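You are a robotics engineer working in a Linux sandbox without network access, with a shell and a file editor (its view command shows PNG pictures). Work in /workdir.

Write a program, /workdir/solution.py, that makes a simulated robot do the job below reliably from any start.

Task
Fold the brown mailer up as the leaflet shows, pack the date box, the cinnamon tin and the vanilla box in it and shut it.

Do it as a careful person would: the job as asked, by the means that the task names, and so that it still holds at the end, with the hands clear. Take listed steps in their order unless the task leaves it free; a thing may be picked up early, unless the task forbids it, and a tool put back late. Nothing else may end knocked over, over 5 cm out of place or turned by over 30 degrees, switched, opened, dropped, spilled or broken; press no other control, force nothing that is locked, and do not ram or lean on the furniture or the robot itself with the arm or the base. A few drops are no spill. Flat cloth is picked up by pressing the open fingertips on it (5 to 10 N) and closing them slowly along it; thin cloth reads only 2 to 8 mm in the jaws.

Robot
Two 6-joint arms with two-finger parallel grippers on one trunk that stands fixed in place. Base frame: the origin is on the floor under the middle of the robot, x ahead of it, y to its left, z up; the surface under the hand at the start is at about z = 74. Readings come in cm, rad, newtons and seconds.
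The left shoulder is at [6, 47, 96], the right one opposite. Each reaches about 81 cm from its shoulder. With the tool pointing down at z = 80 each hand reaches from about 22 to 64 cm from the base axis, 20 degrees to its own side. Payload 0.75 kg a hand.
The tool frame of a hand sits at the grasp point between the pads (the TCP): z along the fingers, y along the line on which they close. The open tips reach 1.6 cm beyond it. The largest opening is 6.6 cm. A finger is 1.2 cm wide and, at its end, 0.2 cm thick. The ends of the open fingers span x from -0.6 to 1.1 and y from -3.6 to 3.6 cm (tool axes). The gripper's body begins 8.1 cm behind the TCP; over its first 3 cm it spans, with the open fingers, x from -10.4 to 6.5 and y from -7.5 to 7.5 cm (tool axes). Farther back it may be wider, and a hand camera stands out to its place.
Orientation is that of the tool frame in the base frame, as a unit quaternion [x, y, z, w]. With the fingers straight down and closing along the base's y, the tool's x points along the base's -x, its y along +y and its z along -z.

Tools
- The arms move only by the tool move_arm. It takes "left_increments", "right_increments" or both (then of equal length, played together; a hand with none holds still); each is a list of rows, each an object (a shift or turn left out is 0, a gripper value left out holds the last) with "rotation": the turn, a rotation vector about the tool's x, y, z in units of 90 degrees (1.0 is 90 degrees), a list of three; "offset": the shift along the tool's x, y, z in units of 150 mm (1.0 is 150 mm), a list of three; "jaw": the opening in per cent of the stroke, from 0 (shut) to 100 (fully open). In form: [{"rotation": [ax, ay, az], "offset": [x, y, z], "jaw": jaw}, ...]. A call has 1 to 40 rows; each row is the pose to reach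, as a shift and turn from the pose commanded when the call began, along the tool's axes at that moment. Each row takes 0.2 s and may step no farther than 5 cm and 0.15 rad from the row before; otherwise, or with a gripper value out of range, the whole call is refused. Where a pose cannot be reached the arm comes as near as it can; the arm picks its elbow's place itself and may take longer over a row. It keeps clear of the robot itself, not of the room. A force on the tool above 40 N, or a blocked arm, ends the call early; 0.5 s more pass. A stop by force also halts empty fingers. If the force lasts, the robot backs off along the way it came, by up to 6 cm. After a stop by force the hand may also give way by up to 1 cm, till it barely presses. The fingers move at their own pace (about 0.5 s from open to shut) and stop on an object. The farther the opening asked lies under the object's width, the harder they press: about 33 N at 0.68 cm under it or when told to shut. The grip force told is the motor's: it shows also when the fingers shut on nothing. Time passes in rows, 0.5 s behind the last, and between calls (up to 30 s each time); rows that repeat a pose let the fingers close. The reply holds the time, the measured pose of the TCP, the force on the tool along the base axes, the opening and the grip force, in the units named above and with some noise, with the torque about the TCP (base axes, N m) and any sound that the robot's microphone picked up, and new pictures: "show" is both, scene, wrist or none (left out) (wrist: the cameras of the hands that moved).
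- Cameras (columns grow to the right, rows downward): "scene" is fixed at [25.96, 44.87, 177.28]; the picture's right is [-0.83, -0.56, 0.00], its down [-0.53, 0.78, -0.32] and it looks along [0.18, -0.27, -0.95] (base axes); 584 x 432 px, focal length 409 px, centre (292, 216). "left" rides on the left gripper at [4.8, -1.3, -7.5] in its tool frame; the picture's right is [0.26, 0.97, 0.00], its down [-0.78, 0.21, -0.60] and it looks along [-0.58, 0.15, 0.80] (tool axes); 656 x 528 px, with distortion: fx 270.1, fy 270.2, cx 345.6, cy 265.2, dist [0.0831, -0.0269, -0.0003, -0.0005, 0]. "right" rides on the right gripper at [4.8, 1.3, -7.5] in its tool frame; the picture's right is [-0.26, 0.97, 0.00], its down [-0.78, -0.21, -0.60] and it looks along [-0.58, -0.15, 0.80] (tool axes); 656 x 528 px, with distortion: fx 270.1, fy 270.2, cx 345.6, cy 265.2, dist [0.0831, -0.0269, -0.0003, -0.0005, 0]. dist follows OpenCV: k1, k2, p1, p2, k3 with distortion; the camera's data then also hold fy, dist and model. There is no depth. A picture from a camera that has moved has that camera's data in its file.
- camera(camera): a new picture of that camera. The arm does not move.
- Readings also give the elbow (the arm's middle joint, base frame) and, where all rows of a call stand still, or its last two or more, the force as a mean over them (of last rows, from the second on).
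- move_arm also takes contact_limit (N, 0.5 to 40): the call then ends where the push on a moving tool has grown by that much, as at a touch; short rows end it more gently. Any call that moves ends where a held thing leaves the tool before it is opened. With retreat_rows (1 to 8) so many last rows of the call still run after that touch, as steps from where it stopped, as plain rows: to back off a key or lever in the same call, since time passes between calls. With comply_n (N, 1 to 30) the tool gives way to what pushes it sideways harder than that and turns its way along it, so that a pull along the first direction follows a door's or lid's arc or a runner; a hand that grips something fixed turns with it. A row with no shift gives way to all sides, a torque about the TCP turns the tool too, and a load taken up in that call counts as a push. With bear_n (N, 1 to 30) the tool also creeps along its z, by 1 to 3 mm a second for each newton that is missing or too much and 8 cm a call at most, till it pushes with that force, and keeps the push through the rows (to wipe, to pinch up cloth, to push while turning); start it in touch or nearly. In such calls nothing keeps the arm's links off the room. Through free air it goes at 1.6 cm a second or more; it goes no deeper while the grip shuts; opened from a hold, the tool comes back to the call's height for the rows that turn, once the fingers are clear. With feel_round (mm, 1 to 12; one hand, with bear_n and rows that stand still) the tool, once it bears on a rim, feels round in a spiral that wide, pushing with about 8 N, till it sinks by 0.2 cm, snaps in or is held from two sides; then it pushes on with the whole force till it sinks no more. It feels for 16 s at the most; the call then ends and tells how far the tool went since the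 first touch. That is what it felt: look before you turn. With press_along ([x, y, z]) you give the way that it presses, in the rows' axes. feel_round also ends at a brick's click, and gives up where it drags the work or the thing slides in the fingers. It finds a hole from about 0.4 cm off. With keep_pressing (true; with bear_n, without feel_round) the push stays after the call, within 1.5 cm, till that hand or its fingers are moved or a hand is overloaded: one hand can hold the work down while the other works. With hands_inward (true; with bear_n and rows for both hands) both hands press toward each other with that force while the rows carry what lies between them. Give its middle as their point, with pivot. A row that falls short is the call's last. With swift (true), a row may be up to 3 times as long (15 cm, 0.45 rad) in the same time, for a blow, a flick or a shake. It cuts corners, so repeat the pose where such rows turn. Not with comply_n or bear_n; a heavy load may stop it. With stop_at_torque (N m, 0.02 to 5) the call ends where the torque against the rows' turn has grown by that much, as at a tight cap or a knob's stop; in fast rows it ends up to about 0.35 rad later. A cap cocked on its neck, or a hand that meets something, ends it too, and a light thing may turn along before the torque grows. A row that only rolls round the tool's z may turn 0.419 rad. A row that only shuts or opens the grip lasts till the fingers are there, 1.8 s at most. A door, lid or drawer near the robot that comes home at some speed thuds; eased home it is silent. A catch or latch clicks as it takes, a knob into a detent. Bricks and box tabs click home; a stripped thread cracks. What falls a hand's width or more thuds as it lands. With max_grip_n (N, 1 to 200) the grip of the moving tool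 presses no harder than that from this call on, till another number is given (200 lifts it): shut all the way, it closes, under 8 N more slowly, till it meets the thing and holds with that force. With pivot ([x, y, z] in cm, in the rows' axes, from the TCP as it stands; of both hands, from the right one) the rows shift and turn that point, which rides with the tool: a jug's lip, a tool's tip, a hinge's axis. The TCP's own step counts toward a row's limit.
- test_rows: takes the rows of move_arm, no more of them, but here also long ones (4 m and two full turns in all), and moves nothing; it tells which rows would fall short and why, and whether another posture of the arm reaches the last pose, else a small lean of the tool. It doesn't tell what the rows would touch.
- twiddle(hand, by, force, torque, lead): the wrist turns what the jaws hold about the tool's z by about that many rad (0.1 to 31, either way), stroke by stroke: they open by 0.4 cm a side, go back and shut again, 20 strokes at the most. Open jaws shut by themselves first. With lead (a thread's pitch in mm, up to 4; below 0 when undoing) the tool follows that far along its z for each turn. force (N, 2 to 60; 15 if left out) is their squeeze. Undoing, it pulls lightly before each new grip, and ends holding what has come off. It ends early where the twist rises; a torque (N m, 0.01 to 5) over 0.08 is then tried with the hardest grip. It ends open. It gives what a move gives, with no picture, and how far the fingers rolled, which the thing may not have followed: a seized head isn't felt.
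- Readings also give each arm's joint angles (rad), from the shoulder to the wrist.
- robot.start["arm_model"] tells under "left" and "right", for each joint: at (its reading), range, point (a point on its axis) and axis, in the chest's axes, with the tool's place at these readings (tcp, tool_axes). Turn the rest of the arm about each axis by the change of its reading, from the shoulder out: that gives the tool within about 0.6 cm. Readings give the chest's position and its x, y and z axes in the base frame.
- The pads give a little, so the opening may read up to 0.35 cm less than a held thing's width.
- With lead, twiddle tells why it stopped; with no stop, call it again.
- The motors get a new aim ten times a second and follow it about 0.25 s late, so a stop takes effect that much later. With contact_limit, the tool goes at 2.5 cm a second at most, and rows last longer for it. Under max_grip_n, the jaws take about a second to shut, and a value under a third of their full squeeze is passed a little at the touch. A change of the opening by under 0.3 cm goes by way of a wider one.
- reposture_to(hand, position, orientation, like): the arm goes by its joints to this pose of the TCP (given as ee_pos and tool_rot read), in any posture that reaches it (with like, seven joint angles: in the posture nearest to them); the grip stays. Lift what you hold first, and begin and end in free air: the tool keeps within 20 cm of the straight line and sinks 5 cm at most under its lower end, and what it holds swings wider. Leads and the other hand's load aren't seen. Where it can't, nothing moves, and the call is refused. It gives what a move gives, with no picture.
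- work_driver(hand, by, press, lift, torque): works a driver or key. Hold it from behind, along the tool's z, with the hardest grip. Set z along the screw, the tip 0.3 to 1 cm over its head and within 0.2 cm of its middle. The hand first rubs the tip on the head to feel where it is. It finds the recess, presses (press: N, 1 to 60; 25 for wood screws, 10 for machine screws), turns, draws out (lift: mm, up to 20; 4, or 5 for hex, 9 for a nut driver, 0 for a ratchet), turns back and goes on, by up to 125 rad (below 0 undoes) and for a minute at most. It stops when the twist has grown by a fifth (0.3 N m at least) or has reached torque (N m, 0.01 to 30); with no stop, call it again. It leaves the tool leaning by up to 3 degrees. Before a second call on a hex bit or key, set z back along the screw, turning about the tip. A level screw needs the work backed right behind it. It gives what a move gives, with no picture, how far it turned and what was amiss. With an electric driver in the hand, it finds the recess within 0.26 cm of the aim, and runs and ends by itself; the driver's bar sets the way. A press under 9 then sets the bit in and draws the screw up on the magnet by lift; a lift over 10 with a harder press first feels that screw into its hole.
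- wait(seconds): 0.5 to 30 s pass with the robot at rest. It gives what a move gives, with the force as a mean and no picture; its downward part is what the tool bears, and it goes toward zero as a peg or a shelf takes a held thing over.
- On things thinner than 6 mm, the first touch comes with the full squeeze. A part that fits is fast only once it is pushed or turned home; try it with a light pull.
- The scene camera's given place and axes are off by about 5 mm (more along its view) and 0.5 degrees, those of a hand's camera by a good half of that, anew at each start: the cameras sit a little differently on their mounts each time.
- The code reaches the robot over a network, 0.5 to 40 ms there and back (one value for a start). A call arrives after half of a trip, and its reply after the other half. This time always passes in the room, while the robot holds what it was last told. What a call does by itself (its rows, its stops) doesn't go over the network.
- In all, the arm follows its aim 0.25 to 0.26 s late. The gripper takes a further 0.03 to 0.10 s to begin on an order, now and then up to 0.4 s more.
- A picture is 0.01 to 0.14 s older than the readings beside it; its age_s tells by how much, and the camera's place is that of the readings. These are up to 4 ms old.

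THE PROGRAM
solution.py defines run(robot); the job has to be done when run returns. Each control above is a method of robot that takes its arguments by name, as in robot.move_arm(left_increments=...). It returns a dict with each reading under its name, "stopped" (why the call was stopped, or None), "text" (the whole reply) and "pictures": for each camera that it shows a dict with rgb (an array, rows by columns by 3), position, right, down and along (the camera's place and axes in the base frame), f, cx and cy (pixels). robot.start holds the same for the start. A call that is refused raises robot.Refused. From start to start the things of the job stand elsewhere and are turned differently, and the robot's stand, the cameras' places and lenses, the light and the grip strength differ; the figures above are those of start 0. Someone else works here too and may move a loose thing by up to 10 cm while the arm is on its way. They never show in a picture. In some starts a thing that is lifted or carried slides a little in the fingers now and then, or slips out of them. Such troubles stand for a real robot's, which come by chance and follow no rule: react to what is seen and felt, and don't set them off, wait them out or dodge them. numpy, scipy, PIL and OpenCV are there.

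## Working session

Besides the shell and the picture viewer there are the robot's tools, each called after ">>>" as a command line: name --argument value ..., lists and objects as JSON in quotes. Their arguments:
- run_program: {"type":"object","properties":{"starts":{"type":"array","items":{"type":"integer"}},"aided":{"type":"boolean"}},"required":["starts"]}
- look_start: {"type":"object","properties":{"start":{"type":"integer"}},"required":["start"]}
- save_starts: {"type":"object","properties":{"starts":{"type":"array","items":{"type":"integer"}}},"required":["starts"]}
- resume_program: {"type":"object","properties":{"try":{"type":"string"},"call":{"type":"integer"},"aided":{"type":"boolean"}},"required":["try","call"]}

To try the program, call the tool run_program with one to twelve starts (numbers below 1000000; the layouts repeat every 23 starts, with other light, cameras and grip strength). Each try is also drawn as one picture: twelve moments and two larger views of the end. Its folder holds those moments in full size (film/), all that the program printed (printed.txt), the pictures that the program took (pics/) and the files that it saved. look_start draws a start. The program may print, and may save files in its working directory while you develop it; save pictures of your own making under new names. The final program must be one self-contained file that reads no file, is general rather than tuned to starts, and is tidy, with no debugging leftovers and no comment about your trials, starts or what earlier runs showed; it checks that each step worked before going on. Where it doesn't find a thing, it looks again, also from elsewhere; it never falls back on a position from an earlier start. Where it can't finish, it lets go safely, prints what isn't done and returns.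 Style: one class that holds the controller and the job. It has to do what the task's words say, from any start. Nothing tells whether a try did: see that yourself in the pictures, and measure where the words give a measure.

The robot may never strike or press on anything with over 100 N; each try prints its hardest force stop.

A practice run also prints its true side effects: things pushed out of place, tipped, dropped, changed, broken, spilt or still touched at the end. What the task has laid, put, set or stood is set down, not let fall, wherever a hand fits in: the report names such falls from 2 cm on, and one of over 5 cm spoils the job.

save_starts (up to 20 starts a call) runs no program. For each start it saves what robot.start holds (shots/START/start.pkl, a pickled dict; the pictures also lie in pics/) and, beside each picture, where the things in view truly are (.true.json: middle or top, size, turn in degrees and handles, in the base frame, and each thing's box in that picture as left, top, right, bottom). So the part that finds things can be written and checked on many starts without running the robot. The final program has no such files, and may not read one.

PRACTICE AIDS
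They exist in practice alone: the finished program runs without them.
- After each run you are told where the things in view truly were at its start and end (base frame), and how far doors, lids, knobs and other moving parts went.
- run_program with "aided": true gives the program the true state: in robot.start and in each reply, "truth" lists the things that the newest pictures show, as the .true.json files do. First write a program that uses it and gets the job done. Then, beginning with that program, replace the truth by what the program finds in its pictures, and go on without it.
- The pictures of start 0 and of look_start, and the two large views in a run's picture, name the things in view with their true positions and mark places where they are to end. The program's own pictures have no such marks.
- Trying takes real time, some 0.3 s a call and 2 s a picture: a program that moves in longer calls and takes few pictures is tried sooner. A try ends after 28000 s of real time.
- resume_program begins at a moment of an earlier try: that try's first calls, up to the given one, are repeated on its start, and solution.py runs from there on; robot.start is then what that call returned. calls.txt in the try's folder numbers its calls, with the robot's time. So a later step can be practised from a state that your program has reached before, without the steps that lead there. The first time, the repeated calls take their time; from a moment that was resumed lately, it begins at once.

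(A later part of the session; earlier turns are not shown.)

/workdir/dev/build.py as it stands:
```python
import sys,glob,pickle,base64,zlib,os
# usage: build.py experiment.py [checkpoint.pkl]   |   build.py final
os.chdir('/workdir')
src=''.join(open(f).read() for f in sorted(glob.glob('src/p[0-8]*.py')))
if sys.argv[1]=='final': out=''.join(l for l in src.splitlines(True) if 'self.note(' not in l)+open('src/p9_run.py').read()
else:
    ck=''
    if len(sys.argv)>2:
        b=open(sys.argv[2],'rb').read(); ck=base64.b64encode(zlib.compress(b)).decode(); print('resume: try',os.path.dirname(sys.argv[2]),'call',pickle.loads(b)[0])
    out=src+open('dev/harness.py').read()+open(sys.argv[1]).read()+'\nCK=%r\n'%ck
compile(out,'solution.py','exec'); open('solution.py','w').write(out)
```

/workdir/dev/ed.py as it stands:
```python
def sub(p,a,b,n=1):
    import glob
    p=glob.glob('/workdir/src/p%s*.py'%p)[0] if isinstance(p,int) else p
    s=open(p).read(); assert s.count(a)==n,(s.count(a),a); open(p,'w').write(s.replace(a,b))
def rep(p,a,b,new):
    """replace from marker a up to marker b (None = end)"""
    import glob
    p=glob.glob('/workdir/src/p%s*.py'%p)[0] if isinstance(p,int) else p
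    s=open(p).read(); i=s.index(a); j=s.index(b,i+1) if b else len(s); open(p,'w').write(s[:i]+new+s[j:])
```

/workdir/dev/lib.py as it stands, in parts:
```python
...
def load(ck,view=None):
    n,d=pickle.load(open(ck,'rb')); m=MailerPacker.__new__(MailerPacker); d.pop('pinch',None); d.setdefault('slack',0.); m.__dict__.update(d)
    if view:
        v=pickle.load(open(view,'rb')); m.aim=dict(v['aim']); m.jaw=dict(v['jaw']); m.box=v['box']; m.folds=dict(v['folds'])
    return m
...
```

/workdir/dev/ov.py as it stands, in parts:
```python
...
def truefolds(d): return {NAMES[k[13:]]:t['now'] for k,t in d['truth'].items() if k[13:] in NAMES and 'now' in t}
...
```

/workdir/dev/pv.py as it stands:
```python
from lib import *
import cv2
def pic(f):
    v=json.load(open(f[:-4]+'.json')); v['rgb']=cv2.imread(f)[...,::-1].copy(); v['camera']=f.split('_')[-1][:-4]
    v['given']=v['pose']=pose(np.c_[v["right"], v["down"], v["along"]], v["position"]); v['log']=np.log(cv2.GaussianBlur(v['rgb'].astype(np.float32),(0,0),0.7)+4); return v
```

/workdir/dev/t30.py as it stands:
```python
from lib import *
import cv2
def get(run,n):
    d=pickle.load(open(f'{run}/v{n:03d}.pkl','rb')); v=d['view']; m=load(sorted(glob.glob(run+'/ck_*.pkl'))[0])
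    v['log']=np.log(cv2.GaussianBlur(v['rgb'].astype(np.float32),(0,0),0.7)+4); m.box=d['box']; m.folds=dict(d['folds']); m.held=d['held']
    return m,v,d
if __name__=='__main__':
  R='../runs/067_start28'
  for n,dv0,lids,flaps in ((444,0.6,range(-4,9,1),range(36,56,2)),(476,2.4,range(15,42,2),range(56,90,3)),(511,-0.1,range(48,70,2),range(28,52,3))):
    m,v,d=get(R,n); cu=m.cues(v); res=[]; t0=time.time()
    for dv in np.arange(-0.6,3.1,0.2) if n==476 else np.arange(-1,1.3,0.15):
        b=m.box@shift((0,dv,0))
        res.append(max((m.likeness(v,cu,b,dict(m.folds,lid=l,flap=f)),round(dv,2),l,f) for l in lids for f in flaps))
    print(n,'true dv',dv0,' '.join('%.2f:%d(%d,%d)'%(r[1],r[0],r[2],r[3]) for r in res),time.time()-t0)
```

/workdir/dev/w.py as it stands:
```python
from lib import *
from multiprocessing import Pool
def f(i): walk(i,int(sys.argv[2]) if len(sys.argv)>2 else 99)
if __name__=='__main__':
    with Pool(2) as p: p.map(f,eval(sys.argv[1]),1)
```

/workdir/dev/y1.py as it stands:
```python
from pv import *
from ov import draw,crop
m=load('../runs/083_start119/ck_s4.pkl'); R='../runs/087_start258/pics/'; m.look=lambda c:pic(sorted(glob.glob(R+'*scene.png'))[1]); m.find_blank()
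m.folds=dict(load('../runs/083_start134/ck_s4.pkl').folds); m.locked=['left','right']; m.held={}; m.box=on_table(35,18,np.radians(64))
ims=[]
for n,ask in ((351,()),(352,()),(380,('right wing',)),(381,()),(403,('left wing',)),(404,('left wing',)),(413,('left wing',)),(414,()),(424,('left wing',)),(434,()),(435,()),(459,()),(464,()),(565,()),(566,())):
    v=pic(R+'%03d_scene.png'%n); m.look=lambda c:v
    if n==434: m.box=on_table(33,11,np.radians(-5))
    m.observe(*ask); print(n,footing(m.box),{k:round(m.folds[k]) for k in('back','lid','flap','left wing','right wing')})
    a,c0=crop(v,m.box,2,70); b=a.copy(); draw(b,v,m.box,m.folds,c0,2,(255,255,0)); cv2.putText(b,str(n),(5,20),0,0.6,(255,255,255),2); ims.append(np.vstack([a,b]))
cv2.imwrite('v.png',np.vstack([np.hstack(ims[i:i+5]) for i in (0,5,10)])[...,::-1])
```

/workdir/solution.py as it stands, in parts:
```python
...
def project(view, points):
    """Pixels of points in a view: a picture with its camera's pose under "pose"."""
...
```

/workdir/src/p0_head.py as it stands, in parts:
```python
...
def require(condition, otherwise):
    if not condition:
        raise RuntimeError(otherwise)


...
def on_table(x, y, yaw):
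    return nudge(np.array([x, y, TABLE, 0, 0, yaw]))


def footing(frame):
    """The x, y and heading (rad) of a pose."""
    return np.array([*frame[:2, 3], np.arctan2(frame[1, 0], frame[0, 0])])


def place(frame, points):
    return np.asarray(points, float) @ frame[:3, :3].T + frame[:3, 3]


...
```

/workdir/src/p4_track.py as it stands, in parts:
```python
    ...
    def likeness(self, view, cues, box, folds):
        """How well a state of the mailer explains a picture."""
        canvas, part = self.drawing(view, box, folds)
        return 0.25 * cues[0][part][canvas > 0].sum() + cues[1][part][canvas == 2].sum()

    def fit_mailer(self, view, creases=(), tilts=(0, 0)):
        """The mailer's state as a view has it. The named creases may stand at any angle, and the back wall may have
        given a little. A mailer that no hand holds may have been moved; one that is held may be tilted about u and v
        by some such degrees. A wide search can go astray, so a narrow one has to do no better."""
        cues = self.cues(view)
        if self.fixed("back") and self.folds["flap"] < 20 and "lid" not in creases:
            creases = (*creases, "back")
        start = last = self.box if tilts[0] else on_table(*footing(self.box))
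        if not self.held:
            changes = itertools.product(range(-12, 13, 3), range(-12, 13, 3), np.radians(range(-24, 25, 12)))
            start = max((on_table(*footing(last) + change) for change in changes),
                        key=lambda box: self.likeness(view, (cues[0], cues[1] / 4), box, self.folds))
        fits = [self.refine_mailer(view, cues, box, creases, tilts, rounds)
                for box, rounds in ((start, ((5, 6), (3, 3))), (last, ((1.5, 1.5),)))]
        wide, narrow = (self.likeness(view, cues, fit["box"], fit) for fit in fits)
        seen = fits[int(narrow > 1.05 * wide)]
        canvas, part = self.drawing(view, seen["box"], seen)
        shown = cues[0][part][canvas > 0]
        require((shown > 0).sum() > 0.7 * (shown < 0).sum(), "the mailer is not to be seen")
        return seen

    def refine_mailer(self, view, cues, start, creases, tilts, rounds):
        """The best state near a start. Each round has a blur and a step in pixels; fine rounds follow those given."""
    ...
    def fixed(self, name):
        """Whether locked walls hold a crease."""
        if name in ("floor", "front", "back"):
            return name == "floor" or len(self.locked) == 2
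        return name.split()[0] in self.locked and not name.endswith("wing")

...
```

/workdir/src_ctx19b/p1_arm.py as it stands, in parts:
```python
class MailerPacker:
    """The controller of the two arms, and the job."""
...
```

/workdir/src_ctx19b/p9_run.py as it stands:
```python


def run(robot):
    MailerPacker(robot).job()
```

```bash
cd /workdir/dev; export OMP_NUM_THREADS=1; cat > y8.py <<'E'
from ov import *
from multiprocessing import Pool
def one(run):
    o=[]; back=90; E=[]
    for f in sorted(glob.glob(run+'/v*.pkl')):
        d=pickle.load(open(f,'rb'))
        if len(d['locked'])==2 and d['view']['camera']=='scene' and d.get('truth') and d['ask'] and d['folds']['flap']<20 and d['tag']!='observe_side':
            m,v,d=get(run,int(f[-7:-4])); m.locked=d['locked']; t=truefolds(d); c=place(d['fix'],d['truth']['brown mailer']['centre'])
            m.folds['flap']=20.01; m.folds['flap']=0
            old=MailerPacker.angles; m.fixed=lambda n:MailerPacker.fixed(m,n)
            m.folds['back']=back; st=m.fit_mailer(v,*d['ask']); back=st['back']; m.folds['back']=90
            cues=m.cues(v); s0=max((m.refine_mailer(v,cues,on_table(*footing(m.box)),d['ask'][0],(0,0),r) for r in (((5,6),(3,3)),((1.5,1.5),))),key=lambda s:m.likeness(v,cues,s['box'],s))
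            e=[place(np.linalg.inv(s['box']),c)[1] for s in (s0,st)]; E.append(e)
            w=''.join(' %s %d/%d/%d'%(n[0],t[n],s0[n],st[n]) for n in d['ask'][0])
            o.append('%s: b%d+%d>%d v%.1f>%.1f%s |'%(f[-7:-4],t['back'],t['lid'],round(back),*e,w))
    print(run[8:],' '.join(o),flush=True); return E
with Pool(2) as p: E=np.vstack(p.map(one,sorted(glob.glob('../runs/083*')),1))
print(np.sqrt((E**2).mean(0)),np.abs(E).max(0))
E
timeout 560 python3 y8.py | cut -c1-520
```

```text
083_start116 308: b86+0>86 v-0.3>-0.1 | 309: b86+0>86 v-0.4>-0.0 r 0/-11/0 | 321: b90+0>91 v0.2>-0.0 r 90/88/88 | 327: b90+0>90 v0.1>-0.0 | 332: b90+0>91 v0.1>-0.1 | 336: b90+0>91 v0.2>-0.0 | 337: b90+0>91 v0.2>-0.1 l 9/7/9 | 349: b90+-6>90 v0.2>0.1 l 88/90/89 | 351: b90+-6>90 v0.2>0.0 | 359: b90+0>90 v0.1>-0.0 | 386: b90+0>91 v0.2>-0.0 | 410: b90+0>91 v0.2>-0.0 | 433: b90+0>91 v0.0>-0.0 | 439: b90+0>90 v0.0>0.0 |
083_start115 318: b86+0>85 v0.2>0.3 | 319: b86+0>86 v0.3>0.3 r 0/-16/0 | 331: b90+0>92 v0.5>0.1 r 87/87/87 | 337: b90+0>91 v0.3>0.1 | 342: b90+0>91 v0.3>0.1 | 346: b90+0>89 v0.4>0.7 | 347: b90+0>91 v0.3>0.1 l 0/1/-2 | 359: b90+-5>91 v0.4>0.0 l 91/88/90 | 361: b90+-5>91 v0.4>0.0 | 369: b90+0>91 v0.7>0.3 | 397: b90+0>91 v0.7>0.2 | 425: b90+0>91 v0.7>0.2 | 448: b90+0>91 v0.7>0.3 | 454: b90+0>91 v0.7>0.3 |
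083_start118 338: b86+0>86 v-0.7>-0.0 | 339: b86+0>86 v-0.0>-0.0 r 0/-2/1 | 351: b91+0>90 v0.1>0.0 r 92/92/92 | 357: b91+0>90 v0.1>-0.0 | 362: b91+0>90 v0.1>-0.0 | 366: b91+0>90 v0.2>0.1 | 367: b91+0>90 v0.2>0.1 l 7/6/6 | 379: b87+-6>88 v0.1>0.0 l 85/82/82 | 381: b87+-6>88 v0.1>0.1 | 389: b87+0>88 v-0.4>0.1 | 413: b87+0>89 v-0.4>-0.0 | 437: b87+0>88 v-0.4>0.0 | 460: b87+0>88 v-0.4>0.0 | 466: b87+0>88 v-0.5>0.1 |
083_start119 297: b85+0>83 v-0.3>0.1 | 298: b85+0>83 v-0.3>0.1 r 0/-21/0 | 310: b86+-3>83 v-0.5>-0.0 r 80/75/81 | 314: b86+-3>83 v-0.3>0.2 l -3/-9/0 l 7/4/5 r 80/80/81 | 316: b86+-3>82 v-0.5>0.2 | 317: b86+-3>82 v-0.5>0.3 r 80/75/80 | 329: b86+-4>81 v-0.6>0.2 r 80/72/81 | 333: b86+-4>81 v-0.3>0.2 l -4/-10/0 l 7/3/7 r 80/82/81 | 335: b86+-4>81 v-0.6>0.1 | 336: b86+-4>81 v-0.6>0.1 r 80/72/80 | 348: b84+-3>80 v-0.6>0.1 r 80/70/81 | 352: b84+-3>80 v-0.2>0.2 l -3/-13/0 l 7/2/7 r 80/80/81 | 354: b84+-3>79 v-0.6>0.2 | 355
083_start120 305: b86+0>86 v0.0>0.0 | 306: b86+0>85 v0.0>0.2 r 0/-9/0 | 318: b90+0>89 v0.3>0.5 r 87/86/85 | 324: b90+0>92 v0.3>-0.0 | 329: b90+0>92 v0.4>-0.1 | 333: b90+0>89 v0.4>0.5 | 334: b90+0>89 v0.4>0.5 l 0/2/1 | 346: b90+-5>90 v0.2>0.4 l 88/87/87 | 348: b90+-5>92 v0.2>-0.2 | 356: b90+0>91 v0.3>0.1 | 381: b90+0>91 v0.5>0.1 | 404: b90+0>91 v0.5>-0.1 | 424: b90+0>91 v0.1>-0.1 l 0/1/0 l 88/88/86 r 86/86/87 | 453: b90+0>91 v0.4>0.1 | 459: b90+0>91 v0.4>-0.1 |
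083_start121 293: b86+0>86 v0.2>0.2 | 294: b86+0>86 v0.2>0.2 r 0/-5/1 | 306: b91+0>91 v0.3>0.2 r 89/92/90 | 312: b91+0>91 v0.3>0.1 | 317: b91+0>90 v0.4>0.4 | 321: b90+0>91 v0.3>0.1 | 322: b90+0>91 v0.3>0.2 l 3/1/4 | 334: b90+-6>89 v0.1>0.4 l 87/93/87 | 336: b90+-6>89 v0.1>0.3 | 344: b90+0>91 v0.1>-0.1 | 367: b90+0>90 v0.1>0.1 | 390: b90+0>90 v0.1>0.1 | 409: b90+0>90 v0.1>0.2 l 0/0/0 l 87/90/90 r 89/93/93 | 428: b90+0>90 v0.1>0.2 l 0/0/0 l 87/89/90 r 89/92/93 | 457: b90+0>90 v0.1>0.2 | 463: b90+0>90 v0.1>0.1 |
083_start122 290: b86+0>85 v0.4>0.3 | 291: b86+0>86 v0.5>0.2 r 0/-11/2 | 303: b91+0>90 v0.3>0.3 r 88/88/87 | 309: b91+0>90 v0.2>0.2 | 314: b91+0>90 v0.3>0.2 | 318: b91+0>90 v0.3>0.3 | 319: b91+0>90 v0.2>0.3 l 0/0/-1 | 330: b89+-6>89 v-0.2>0.2 l 85/84/84 | 332: b89+-6>89 v-0.1>0.2 | 340: b89+0>90 v0.1>0.2 | 367: b89+0>90 v0.1>0.1 | 391: b89+0>90 v0.1>0.2 | 404: b89+0>90 v0.1>0.1 l 0/0/0 l 85/90/88 r 88/87/88 | 431: b89+0>90 v0.1>0.2 | 437: b89+0>90 v0.1>0.2 |
083_start125 318: b86+0>85 v-0.4>-0.1 | 319: b86+0>86 v-0.4>-0.1 r 0/-11/3 | 331: b90+0>91 v-0.1>-0.2 r 90/92/91 | 337: b90+0>91 v0.0>-0.2 | 342: b90+0>91 v0.1>-0.1 | 346: b90+0>91 v0.1>-0.2 | 347: b90+0>91 v0.1>-0.2 l 7/9/9 | 359: b89+-6>90 v-0.0>0.0 l 86/91/91 | 361: b89+-6>90 v-0.0>0.1 | 369: b89+0>90 v-0.2>-0.2 | 393: b89+0>90 v-0.2>-0.3 | 416: b89+0>90 v-0.2>-0.2 | 445: b89+0>90 v-0.2>-0.2 | 451: b89+0>90 v-0.2>-0.2 |
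083_start123 331: b86+0>85 v-0.0>0.3 | 332: b86+0>86 v0.1>0.2 r 0/-13/0 | 344: b91+0>91 v0.6>0.1 r 89/91/89 | 350: b91+0>91 v0.5>0.2 | 355: b91+0>91 v0.5>0.1 | 359: b91+0>91 v0.7>0.0 | 360: b91+0>91 v0.7>-0.0 l 11/5/11 | 371: b89+-6>90 v0.2>0.5 l 85/85/86 | 373: b89+-6>90 v0.2>0.2 | 381: b89+0>94 v-0.0>0.1 | 405: b89+0>94 v-0.0>0.1 | 429: b89+0>94 v-0.0>0.1 | 457: b89+0>94 v-0.0>0.0 | 463: b89+0>94 v-0.0>0.0 |
083_start128 353: b86+0>86 v0.1>0.1 | 354: b86+0>86 v0.1>0.1 r 0/-13/0 | 366: b91+0>90 v0.2>0.1 r 89/91/90 | 372: b91+0>91 v0.3>0.1 | 377: b91+0>91 v0.4>0.2 | 381: b91+0>91 v0.4>0.1 | 382: b91+0>90 v0.4>0.4 l 4/3/4 | 394: b90+0>90 v0.5>0.4 l 87/88/88 | 396: b90+0>90 v0.5>0.4 | 404: b90+0>91 v0.5>0.3 | 428: b90+0>91 v0.5>0.2 | 452: b90+0>91 v0.4>-0.1 | 479: b90+0>90 v0.4>0.2 | 485: b90+0>91 v0.4>0.3 |
083_start126 309: b86+0>85 v-1.5>0.2 | 310: b86+0>85 v-1.5>0.2 r 0/12/0 | 322: b90+-1>90 v-0.0>-0.1 r 100/100/100 | 328: b90+-1>90 v-0.0>-0.0 | 333: b90+-1>90 v-0.0>-0.1 | 337: b90+-1>91 v0.0>-0.1 | 338: b90+-1>90 v0.0>0.0 l 7/6/6 | 349: b88+-6>90 v-0.2>-0.1 l 84/87/72 | 357: b88+0>90 v-0.0>-0.2 l 0/-2/0 l 84/85/87 r 100/101/99 | 363: b88+0>90 v-0.3>-0.3 | 367: b88+0>88 v-0.4>0.1 | 368: b88+0>88 v-0.3>0.1 l 84/72/84 | 378: b87+-1>87 v-1.0>-0.3 l 91/81/80 | 380: b87+-1>89 v-0.7>-0.6 | 388: b87+0>88 v-0.7>0.2 | 412: 
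083_start134 303: b86+0>86 v-0.1>0.1 | 304: b86+0>86 v-0.1>0.1 r 0/-10/0 | 316: b91+0>89 v0.3>0.8 r 89/87/87 | 322: b91+0>90 v0.3>0.1 | 327: b91+0>90 v0.3>0.2 | 331: b91+0>91 v0.4>0.2 | 332: b91+0>90 v0.6>0.7 l 0/-4/-3 | 344: b90+-6>90 v0.2>0.3 l 84/85/85 | 346: b90+-6>90 v0.2>0.2 | 354: b90+0>93 v-0.0>-0.1 | 381: b90+0>93 v-0.0>-0.0 | 405: b90+0>93 v-0.0>-0.0 | 429: b90+0>93 v-0.0>-0.0 | 435: b90+0>93 v-0.0>-0.0 |
[0.4  0.21] [1.51 0.83]
```

```bash
cd /workdir/dev; export OMP_NUM_THREADS=1; python3 - <<'E'
from ed import *
sub(4,'''        require((shown > 0).sum() > 0.7 * (shown < 0).sum(), "the mailer is not to be seen")
        return seen
''','''        require((shown > 0).sum() > 0.7 * (shown < 0).sum(), "the mailer is not to be seen")
        return dict(seen, back=min(seen["back"], 91)) if self.fixed("back") else seen
''')
s=open('y1.py').read()
s=s.replace("((351,()),(352,()),(380,('right wing',)),(381,()),(403,('left wing',)),(404,('left wing',)),(413,('left wing',)),(414,()),(424,('left wing',)),(434,()),(435,()),(459,()),(464,()),(565,()),(566,()))","((351,()),(352,('right wing',)),(365,('right wing',)),(371,()),(381,('left wing',)),(394,('left wing',)),(403,('lid','left wing','right wing')),(414,()),(424,('left wing',)),(434,()),(435,()),(459,()),(464,()),(565,()),(566,()))").replace("    if n==434","    if n==365: m.folds['right wing']=90\n    if n==394: m.folds['left wing']=90\n    if n==434").replace("np.vstack([a,b])","b")
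open('y1.py','w').write(s)
E
python3 y1.py; timeout 560 python3 w.py "list(range(23))" | sort -n
```

```text
351 [34.29 16.3   1.13] {'back': 86, 'lid': 0, 'flap': 0, 'left wing': 1, 'right wing': 3}
352 [34.29 16.29  1.12] {'back': 86, 'lid': 0, 'flap': 0, 'left wing': 1, 'right wing': 1}
365 [34.27 16.41  1.12] {'back': 91, 'lid': 0, 'flap': 0, 'left wing': 1, 'right wing': 88}
371 [34.27 16.36  1.12] {'back': 90, 'lid': 0, 'flap': 0, 'left wing': 1, 'right wing': 88}
381 [34.27 16.49  1.12] {'back': 91, 'lid': 0, 'flap': 0, 'left wing': 1, 'right wing': 88}
394 [34.18 16.51  1.13] {'back': 88, 'lid': 0, 'flap': 0, 'left wing': 83, 'right wing': 88}
403 [34.19 16.52  1.12] {'back': 88, 'lid': 0, 'flap': 0, 'left wing': 84, 'right wing': 89}
414 [34.31 16.48  1.09] {'back': 88, 'lid': 0, 'flap': 0, 'left wing': 84, 'right wing': 89}
424 [34.2  16.56  1.11] {'back': 82, 'lid': 0, 'flap': 0, 'left wing': 83, 'right wing': 89}
434 [33.07  8.73 -0.07] {'back': 83, 'lid': 0, 'flap': 0, 'left wing': 83, 'right wing': 89}
435 [33.01  8.73 -0.07] {'back': 83, 'lid': 0, 'flap': 0, 'left wing': 83, 'right wing': 89}
459 [33.01  8.73 -0.07] {'back': 83, 'lid': 0, 'flap': 0, 'left wing': 83, 'right wing': 89}
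464 [33.07  8.79 -0.07] {'back': 83, 'lid': 0, 'flap': 0, 'left wing': 83, 'right wing': 89}
565 [33.23  8.4  -0.06] {'back': 82, 'lid': 0, 'flap': 0, 'left wing': 83, 'right wing': 89}
566 [33.15  8.25 -0.07] {'back': 82, 'lid': 0, 'flap': 0, 'left wing': 83, 'right wing': 89}
 0 (35 30 -91) | (34 28 -100) 1s | (36 29 -96) 5s | (35 18 64) 1s | 4 0s | 5 0s | (33 12 -5) 0s | 7 0s | 8 0s | 9 0s
 1 (35 20 -80) | (36 23 -100) 1s | (38 23 -90) 2s | (35 18 64) 1s | 4 0s | 5 0s | (33 11 -5) 0s | 7 0s | 8 0s | 9 0s
 2 (40 23 -66) | (36 23 -100) 1s | (38 23 -90) 2s | (35 18 64) 1s | 4 0s | 5 0s | (33 11 -5) 0s | 7 0s | 8 0s | 9 0s
 3 (28 23 -86) | (36 23 -100) 1s | (38 23 -84) 3s | (35 18 64) 1s | 4 0s | 5 0s | (33 11 -5) 1s | 7 0s | 8 0s | 9 0s
 4 (31 14 -74) | (36 20 -100) 1s | (38 20 -90) 4s | (35 15 70) 5s | 4 0s | 5 0s | (33 11 -5) 0s | 7 0s | 8 0s | 9 0s
 5 (36 29 -66) | (36 26 -100) 1s | (36 28 -96) 3s | (35 18 64) 1s | 4 0s | 5 0s | (33 11 -5) 0s | 7 0s | 8 0s | 9 0s
 6 (40 24 -69) | (36 23 -100) 1s | (38 23 -90) 2s | (35 18 64) 1s | 4 0s | 5 0s | (33 11 -5) 0s | 7 0s | 8 0s | 9 0s
 7 (27 32 -93) | (36 29 -100) 1s | (38 28 -90) 5s | (35 18 64) 1s | 4 0s | 5 0s | (33 11 -5) 0s | 7 0s | 8 0s | 9 0s
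 8 (32 18 -90) | (36 23 -100) 0s | (38 23 -90) 2s | (35 18 64) 1s | 4 0s | 5 0s | (33 11 -5) 0s | 7 0s | 8 0s | 9 0s
 9 (38 32 -92) | (36 27 -94) 1s | (36 27 -96) 2s | (35 18 64) 1s | 4 0s | 5 0s | (33 11 -5) 0s | 7 0s | 8 0s | 9 0s
10 (44 27 -57) | (36 23 -100) 1s | (38 23 -90) 1s | (35 18 64) 1s | 4 0s | 5 0s | (33 11 -5) 0s | 7 0s | 8 0s | 9 0s
11 (32 25 -60) | (36 25 -100) 1s | (38 24 -90) 2s | (35 18 64) 1s | 4 0s | 5 0s | (33 11 -5) 0s | 7 0s | 8 0s | 9 0s
12 (34 25 -87) | (36 24 -100) 0s | (38 24 -90) 2s | (35 18 64) 1s | 4 0s | 5 0s | (33 11 -5) 0s | 7 0s | 8 0s | 9 0s
13 (38 11 -59) | (36 23 -100) 1s | (38 23 -90) 1s | (35 18 64) 1s | 4 0s | 5 0s | (33 11 -5) 0s | 7 0s | 8 0s | 9 0s
14 (34 20 -79) | (36 23 -100) 0s | (38 23 -90) 1s | (35 18 64) 1s | 4 0s | 5 0s | (33 11 -5) 0s | 7 0s | 8 0s | 9 0s
15 (44 28 -32) | (36 24 -100) 2s | (38 23 -90) 2s | (35 18 64) 1s | 4 0s | 5 0s | (33 11 -5) 0s | 7 0s | 8 0s | 9 0s
16 (34 32 -114) | (34 25 -106) 1s | (34 25 -102) 3s | (35 18 64) 1s | 4 0s | 5 0s | (33 12 -5) 0s | 7 0s | 8 0s | 9 0s
17 (38 22 -66) | (36 23 -100) 0s | (38 23 -90) 1s | (35 18 64) 1s | 4 0s | 5 0s | (33 11 -5) 0s | 7 0s | 8 0s | 9 0s
18 (34 29 -57) | (36 23 -100) 1s | (38 23 -90) 1s | (35 18 64) 1s | 4 0s | 5 0s | (33 11 -5) 0s | 7 0s | 8 0s | 9 0s
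19 (38 29 -90) | (36 26 -106) 1s | (38 26 -90) 1s | (35 18 64) 1s | 4 0s | 5 0s | (33 11 -5) 0s | 7 0s | 8 0s | 9 0s
20 (41 30 -54) | (36 23 -100) 1s | (38 23 -90) 1s | (35 18 64) 1s | 4 0s | 5 0s | (33 11 -5) 0s | 7 0s | 8 0s | 9 0s
21 (50 31 6) | (36 26 -106) 1s | (36 27 -96) 3s | (35 18 64) 1s | 4 0s | 5 0s | (33 11 -5) 0s | 7 0s | 8 0s | 9 0s
22 (33 22 -86) | (36 23 -100) 0s | (38 23 -90) 2s | (35 18 64) 1s | 4 0s | 5 0s | (33 11 -5) 0s | 7 0s | 8 0s | 9 0s
```

View /workdir/dev/v.png

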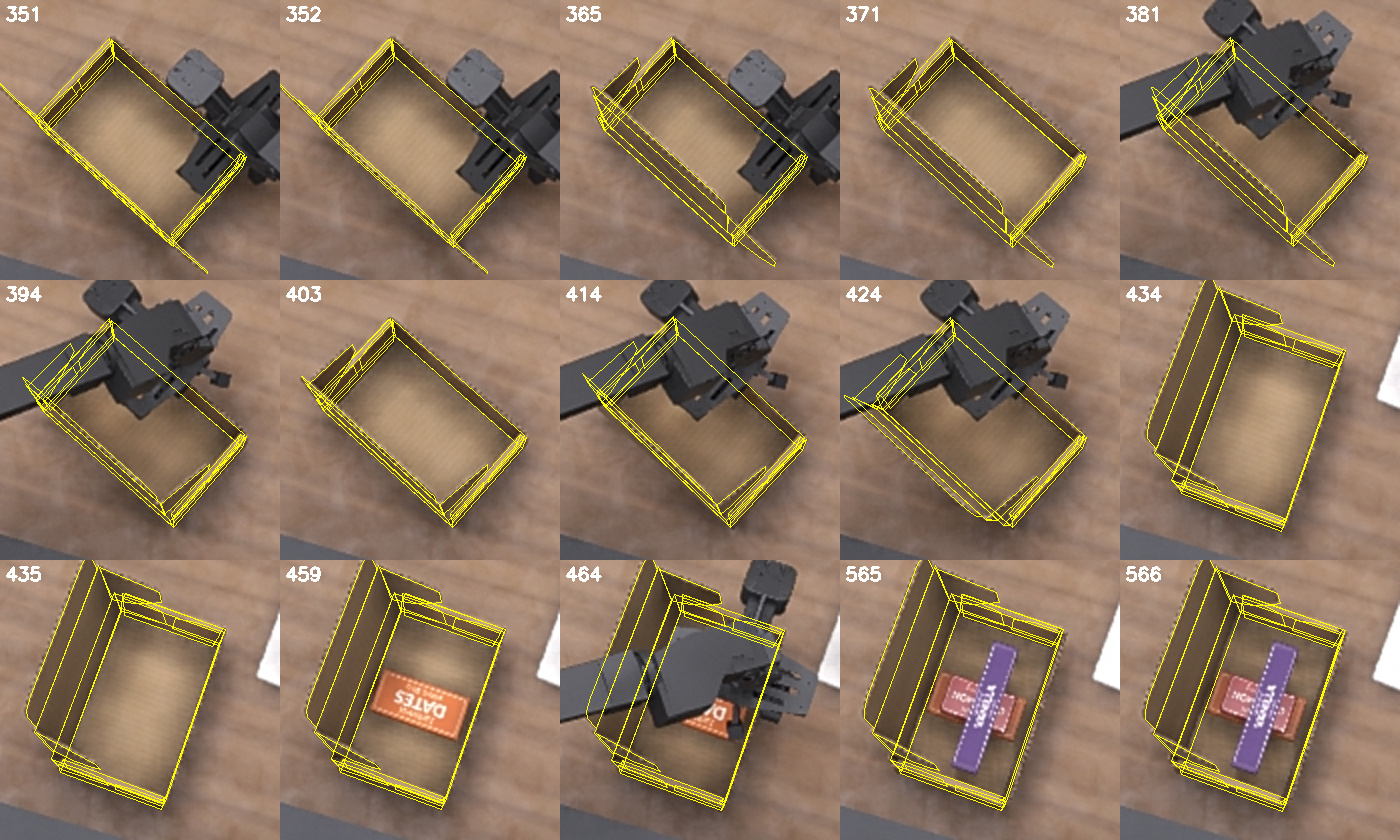

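```bash
cd /workdir/dev; cat > ends.py <<'E'
from pv import *
ims=[]
for R in sorted(glob.glob('../runs/%s_*'%sys.argv[1])):
    v=pic(sorted(glob.glob(R+'/pics/*scene.png'),key=lambda f:int(f.split('/')[-1].split('_')[0]))[-1]); r=62; c=project(v,(33,11,80)).astype(int); c0=np.clip(c-r,0,np.array(v['rgb'].shape[1::-1])-2*r)
    a=cv2.resize(v['rgb'][c0[1]:c0[1]+2*r,c0[0]:c0[0]+2*r],None,fx=2.6,fy=2.6,interpolation=cv2.INTER_CUBIC); cv2.putText(a,R.split('start')[1],(5,20),0,0.6,(255,255,255),2); ims.append(a)
while len(ims)%4: ims.append(0*ims[0])
cv2.imwrite('v.png',np.vstack([np.hstack(ims[i:i+4]) for i in range(0,len(ims),4)])[...,::-1])
E
python3 ends.py 087; cd ..; cp -r src src_ctx20a; python3 dev/build.py final; awk 'length>120' solution.py; python3 -m pyflakes solution.py 2>&1 | head; df -h . | tail -1
```

```text
python3.13: No module named pyflakes
/dev/vda        252G  6.3G   75G   8% /
```

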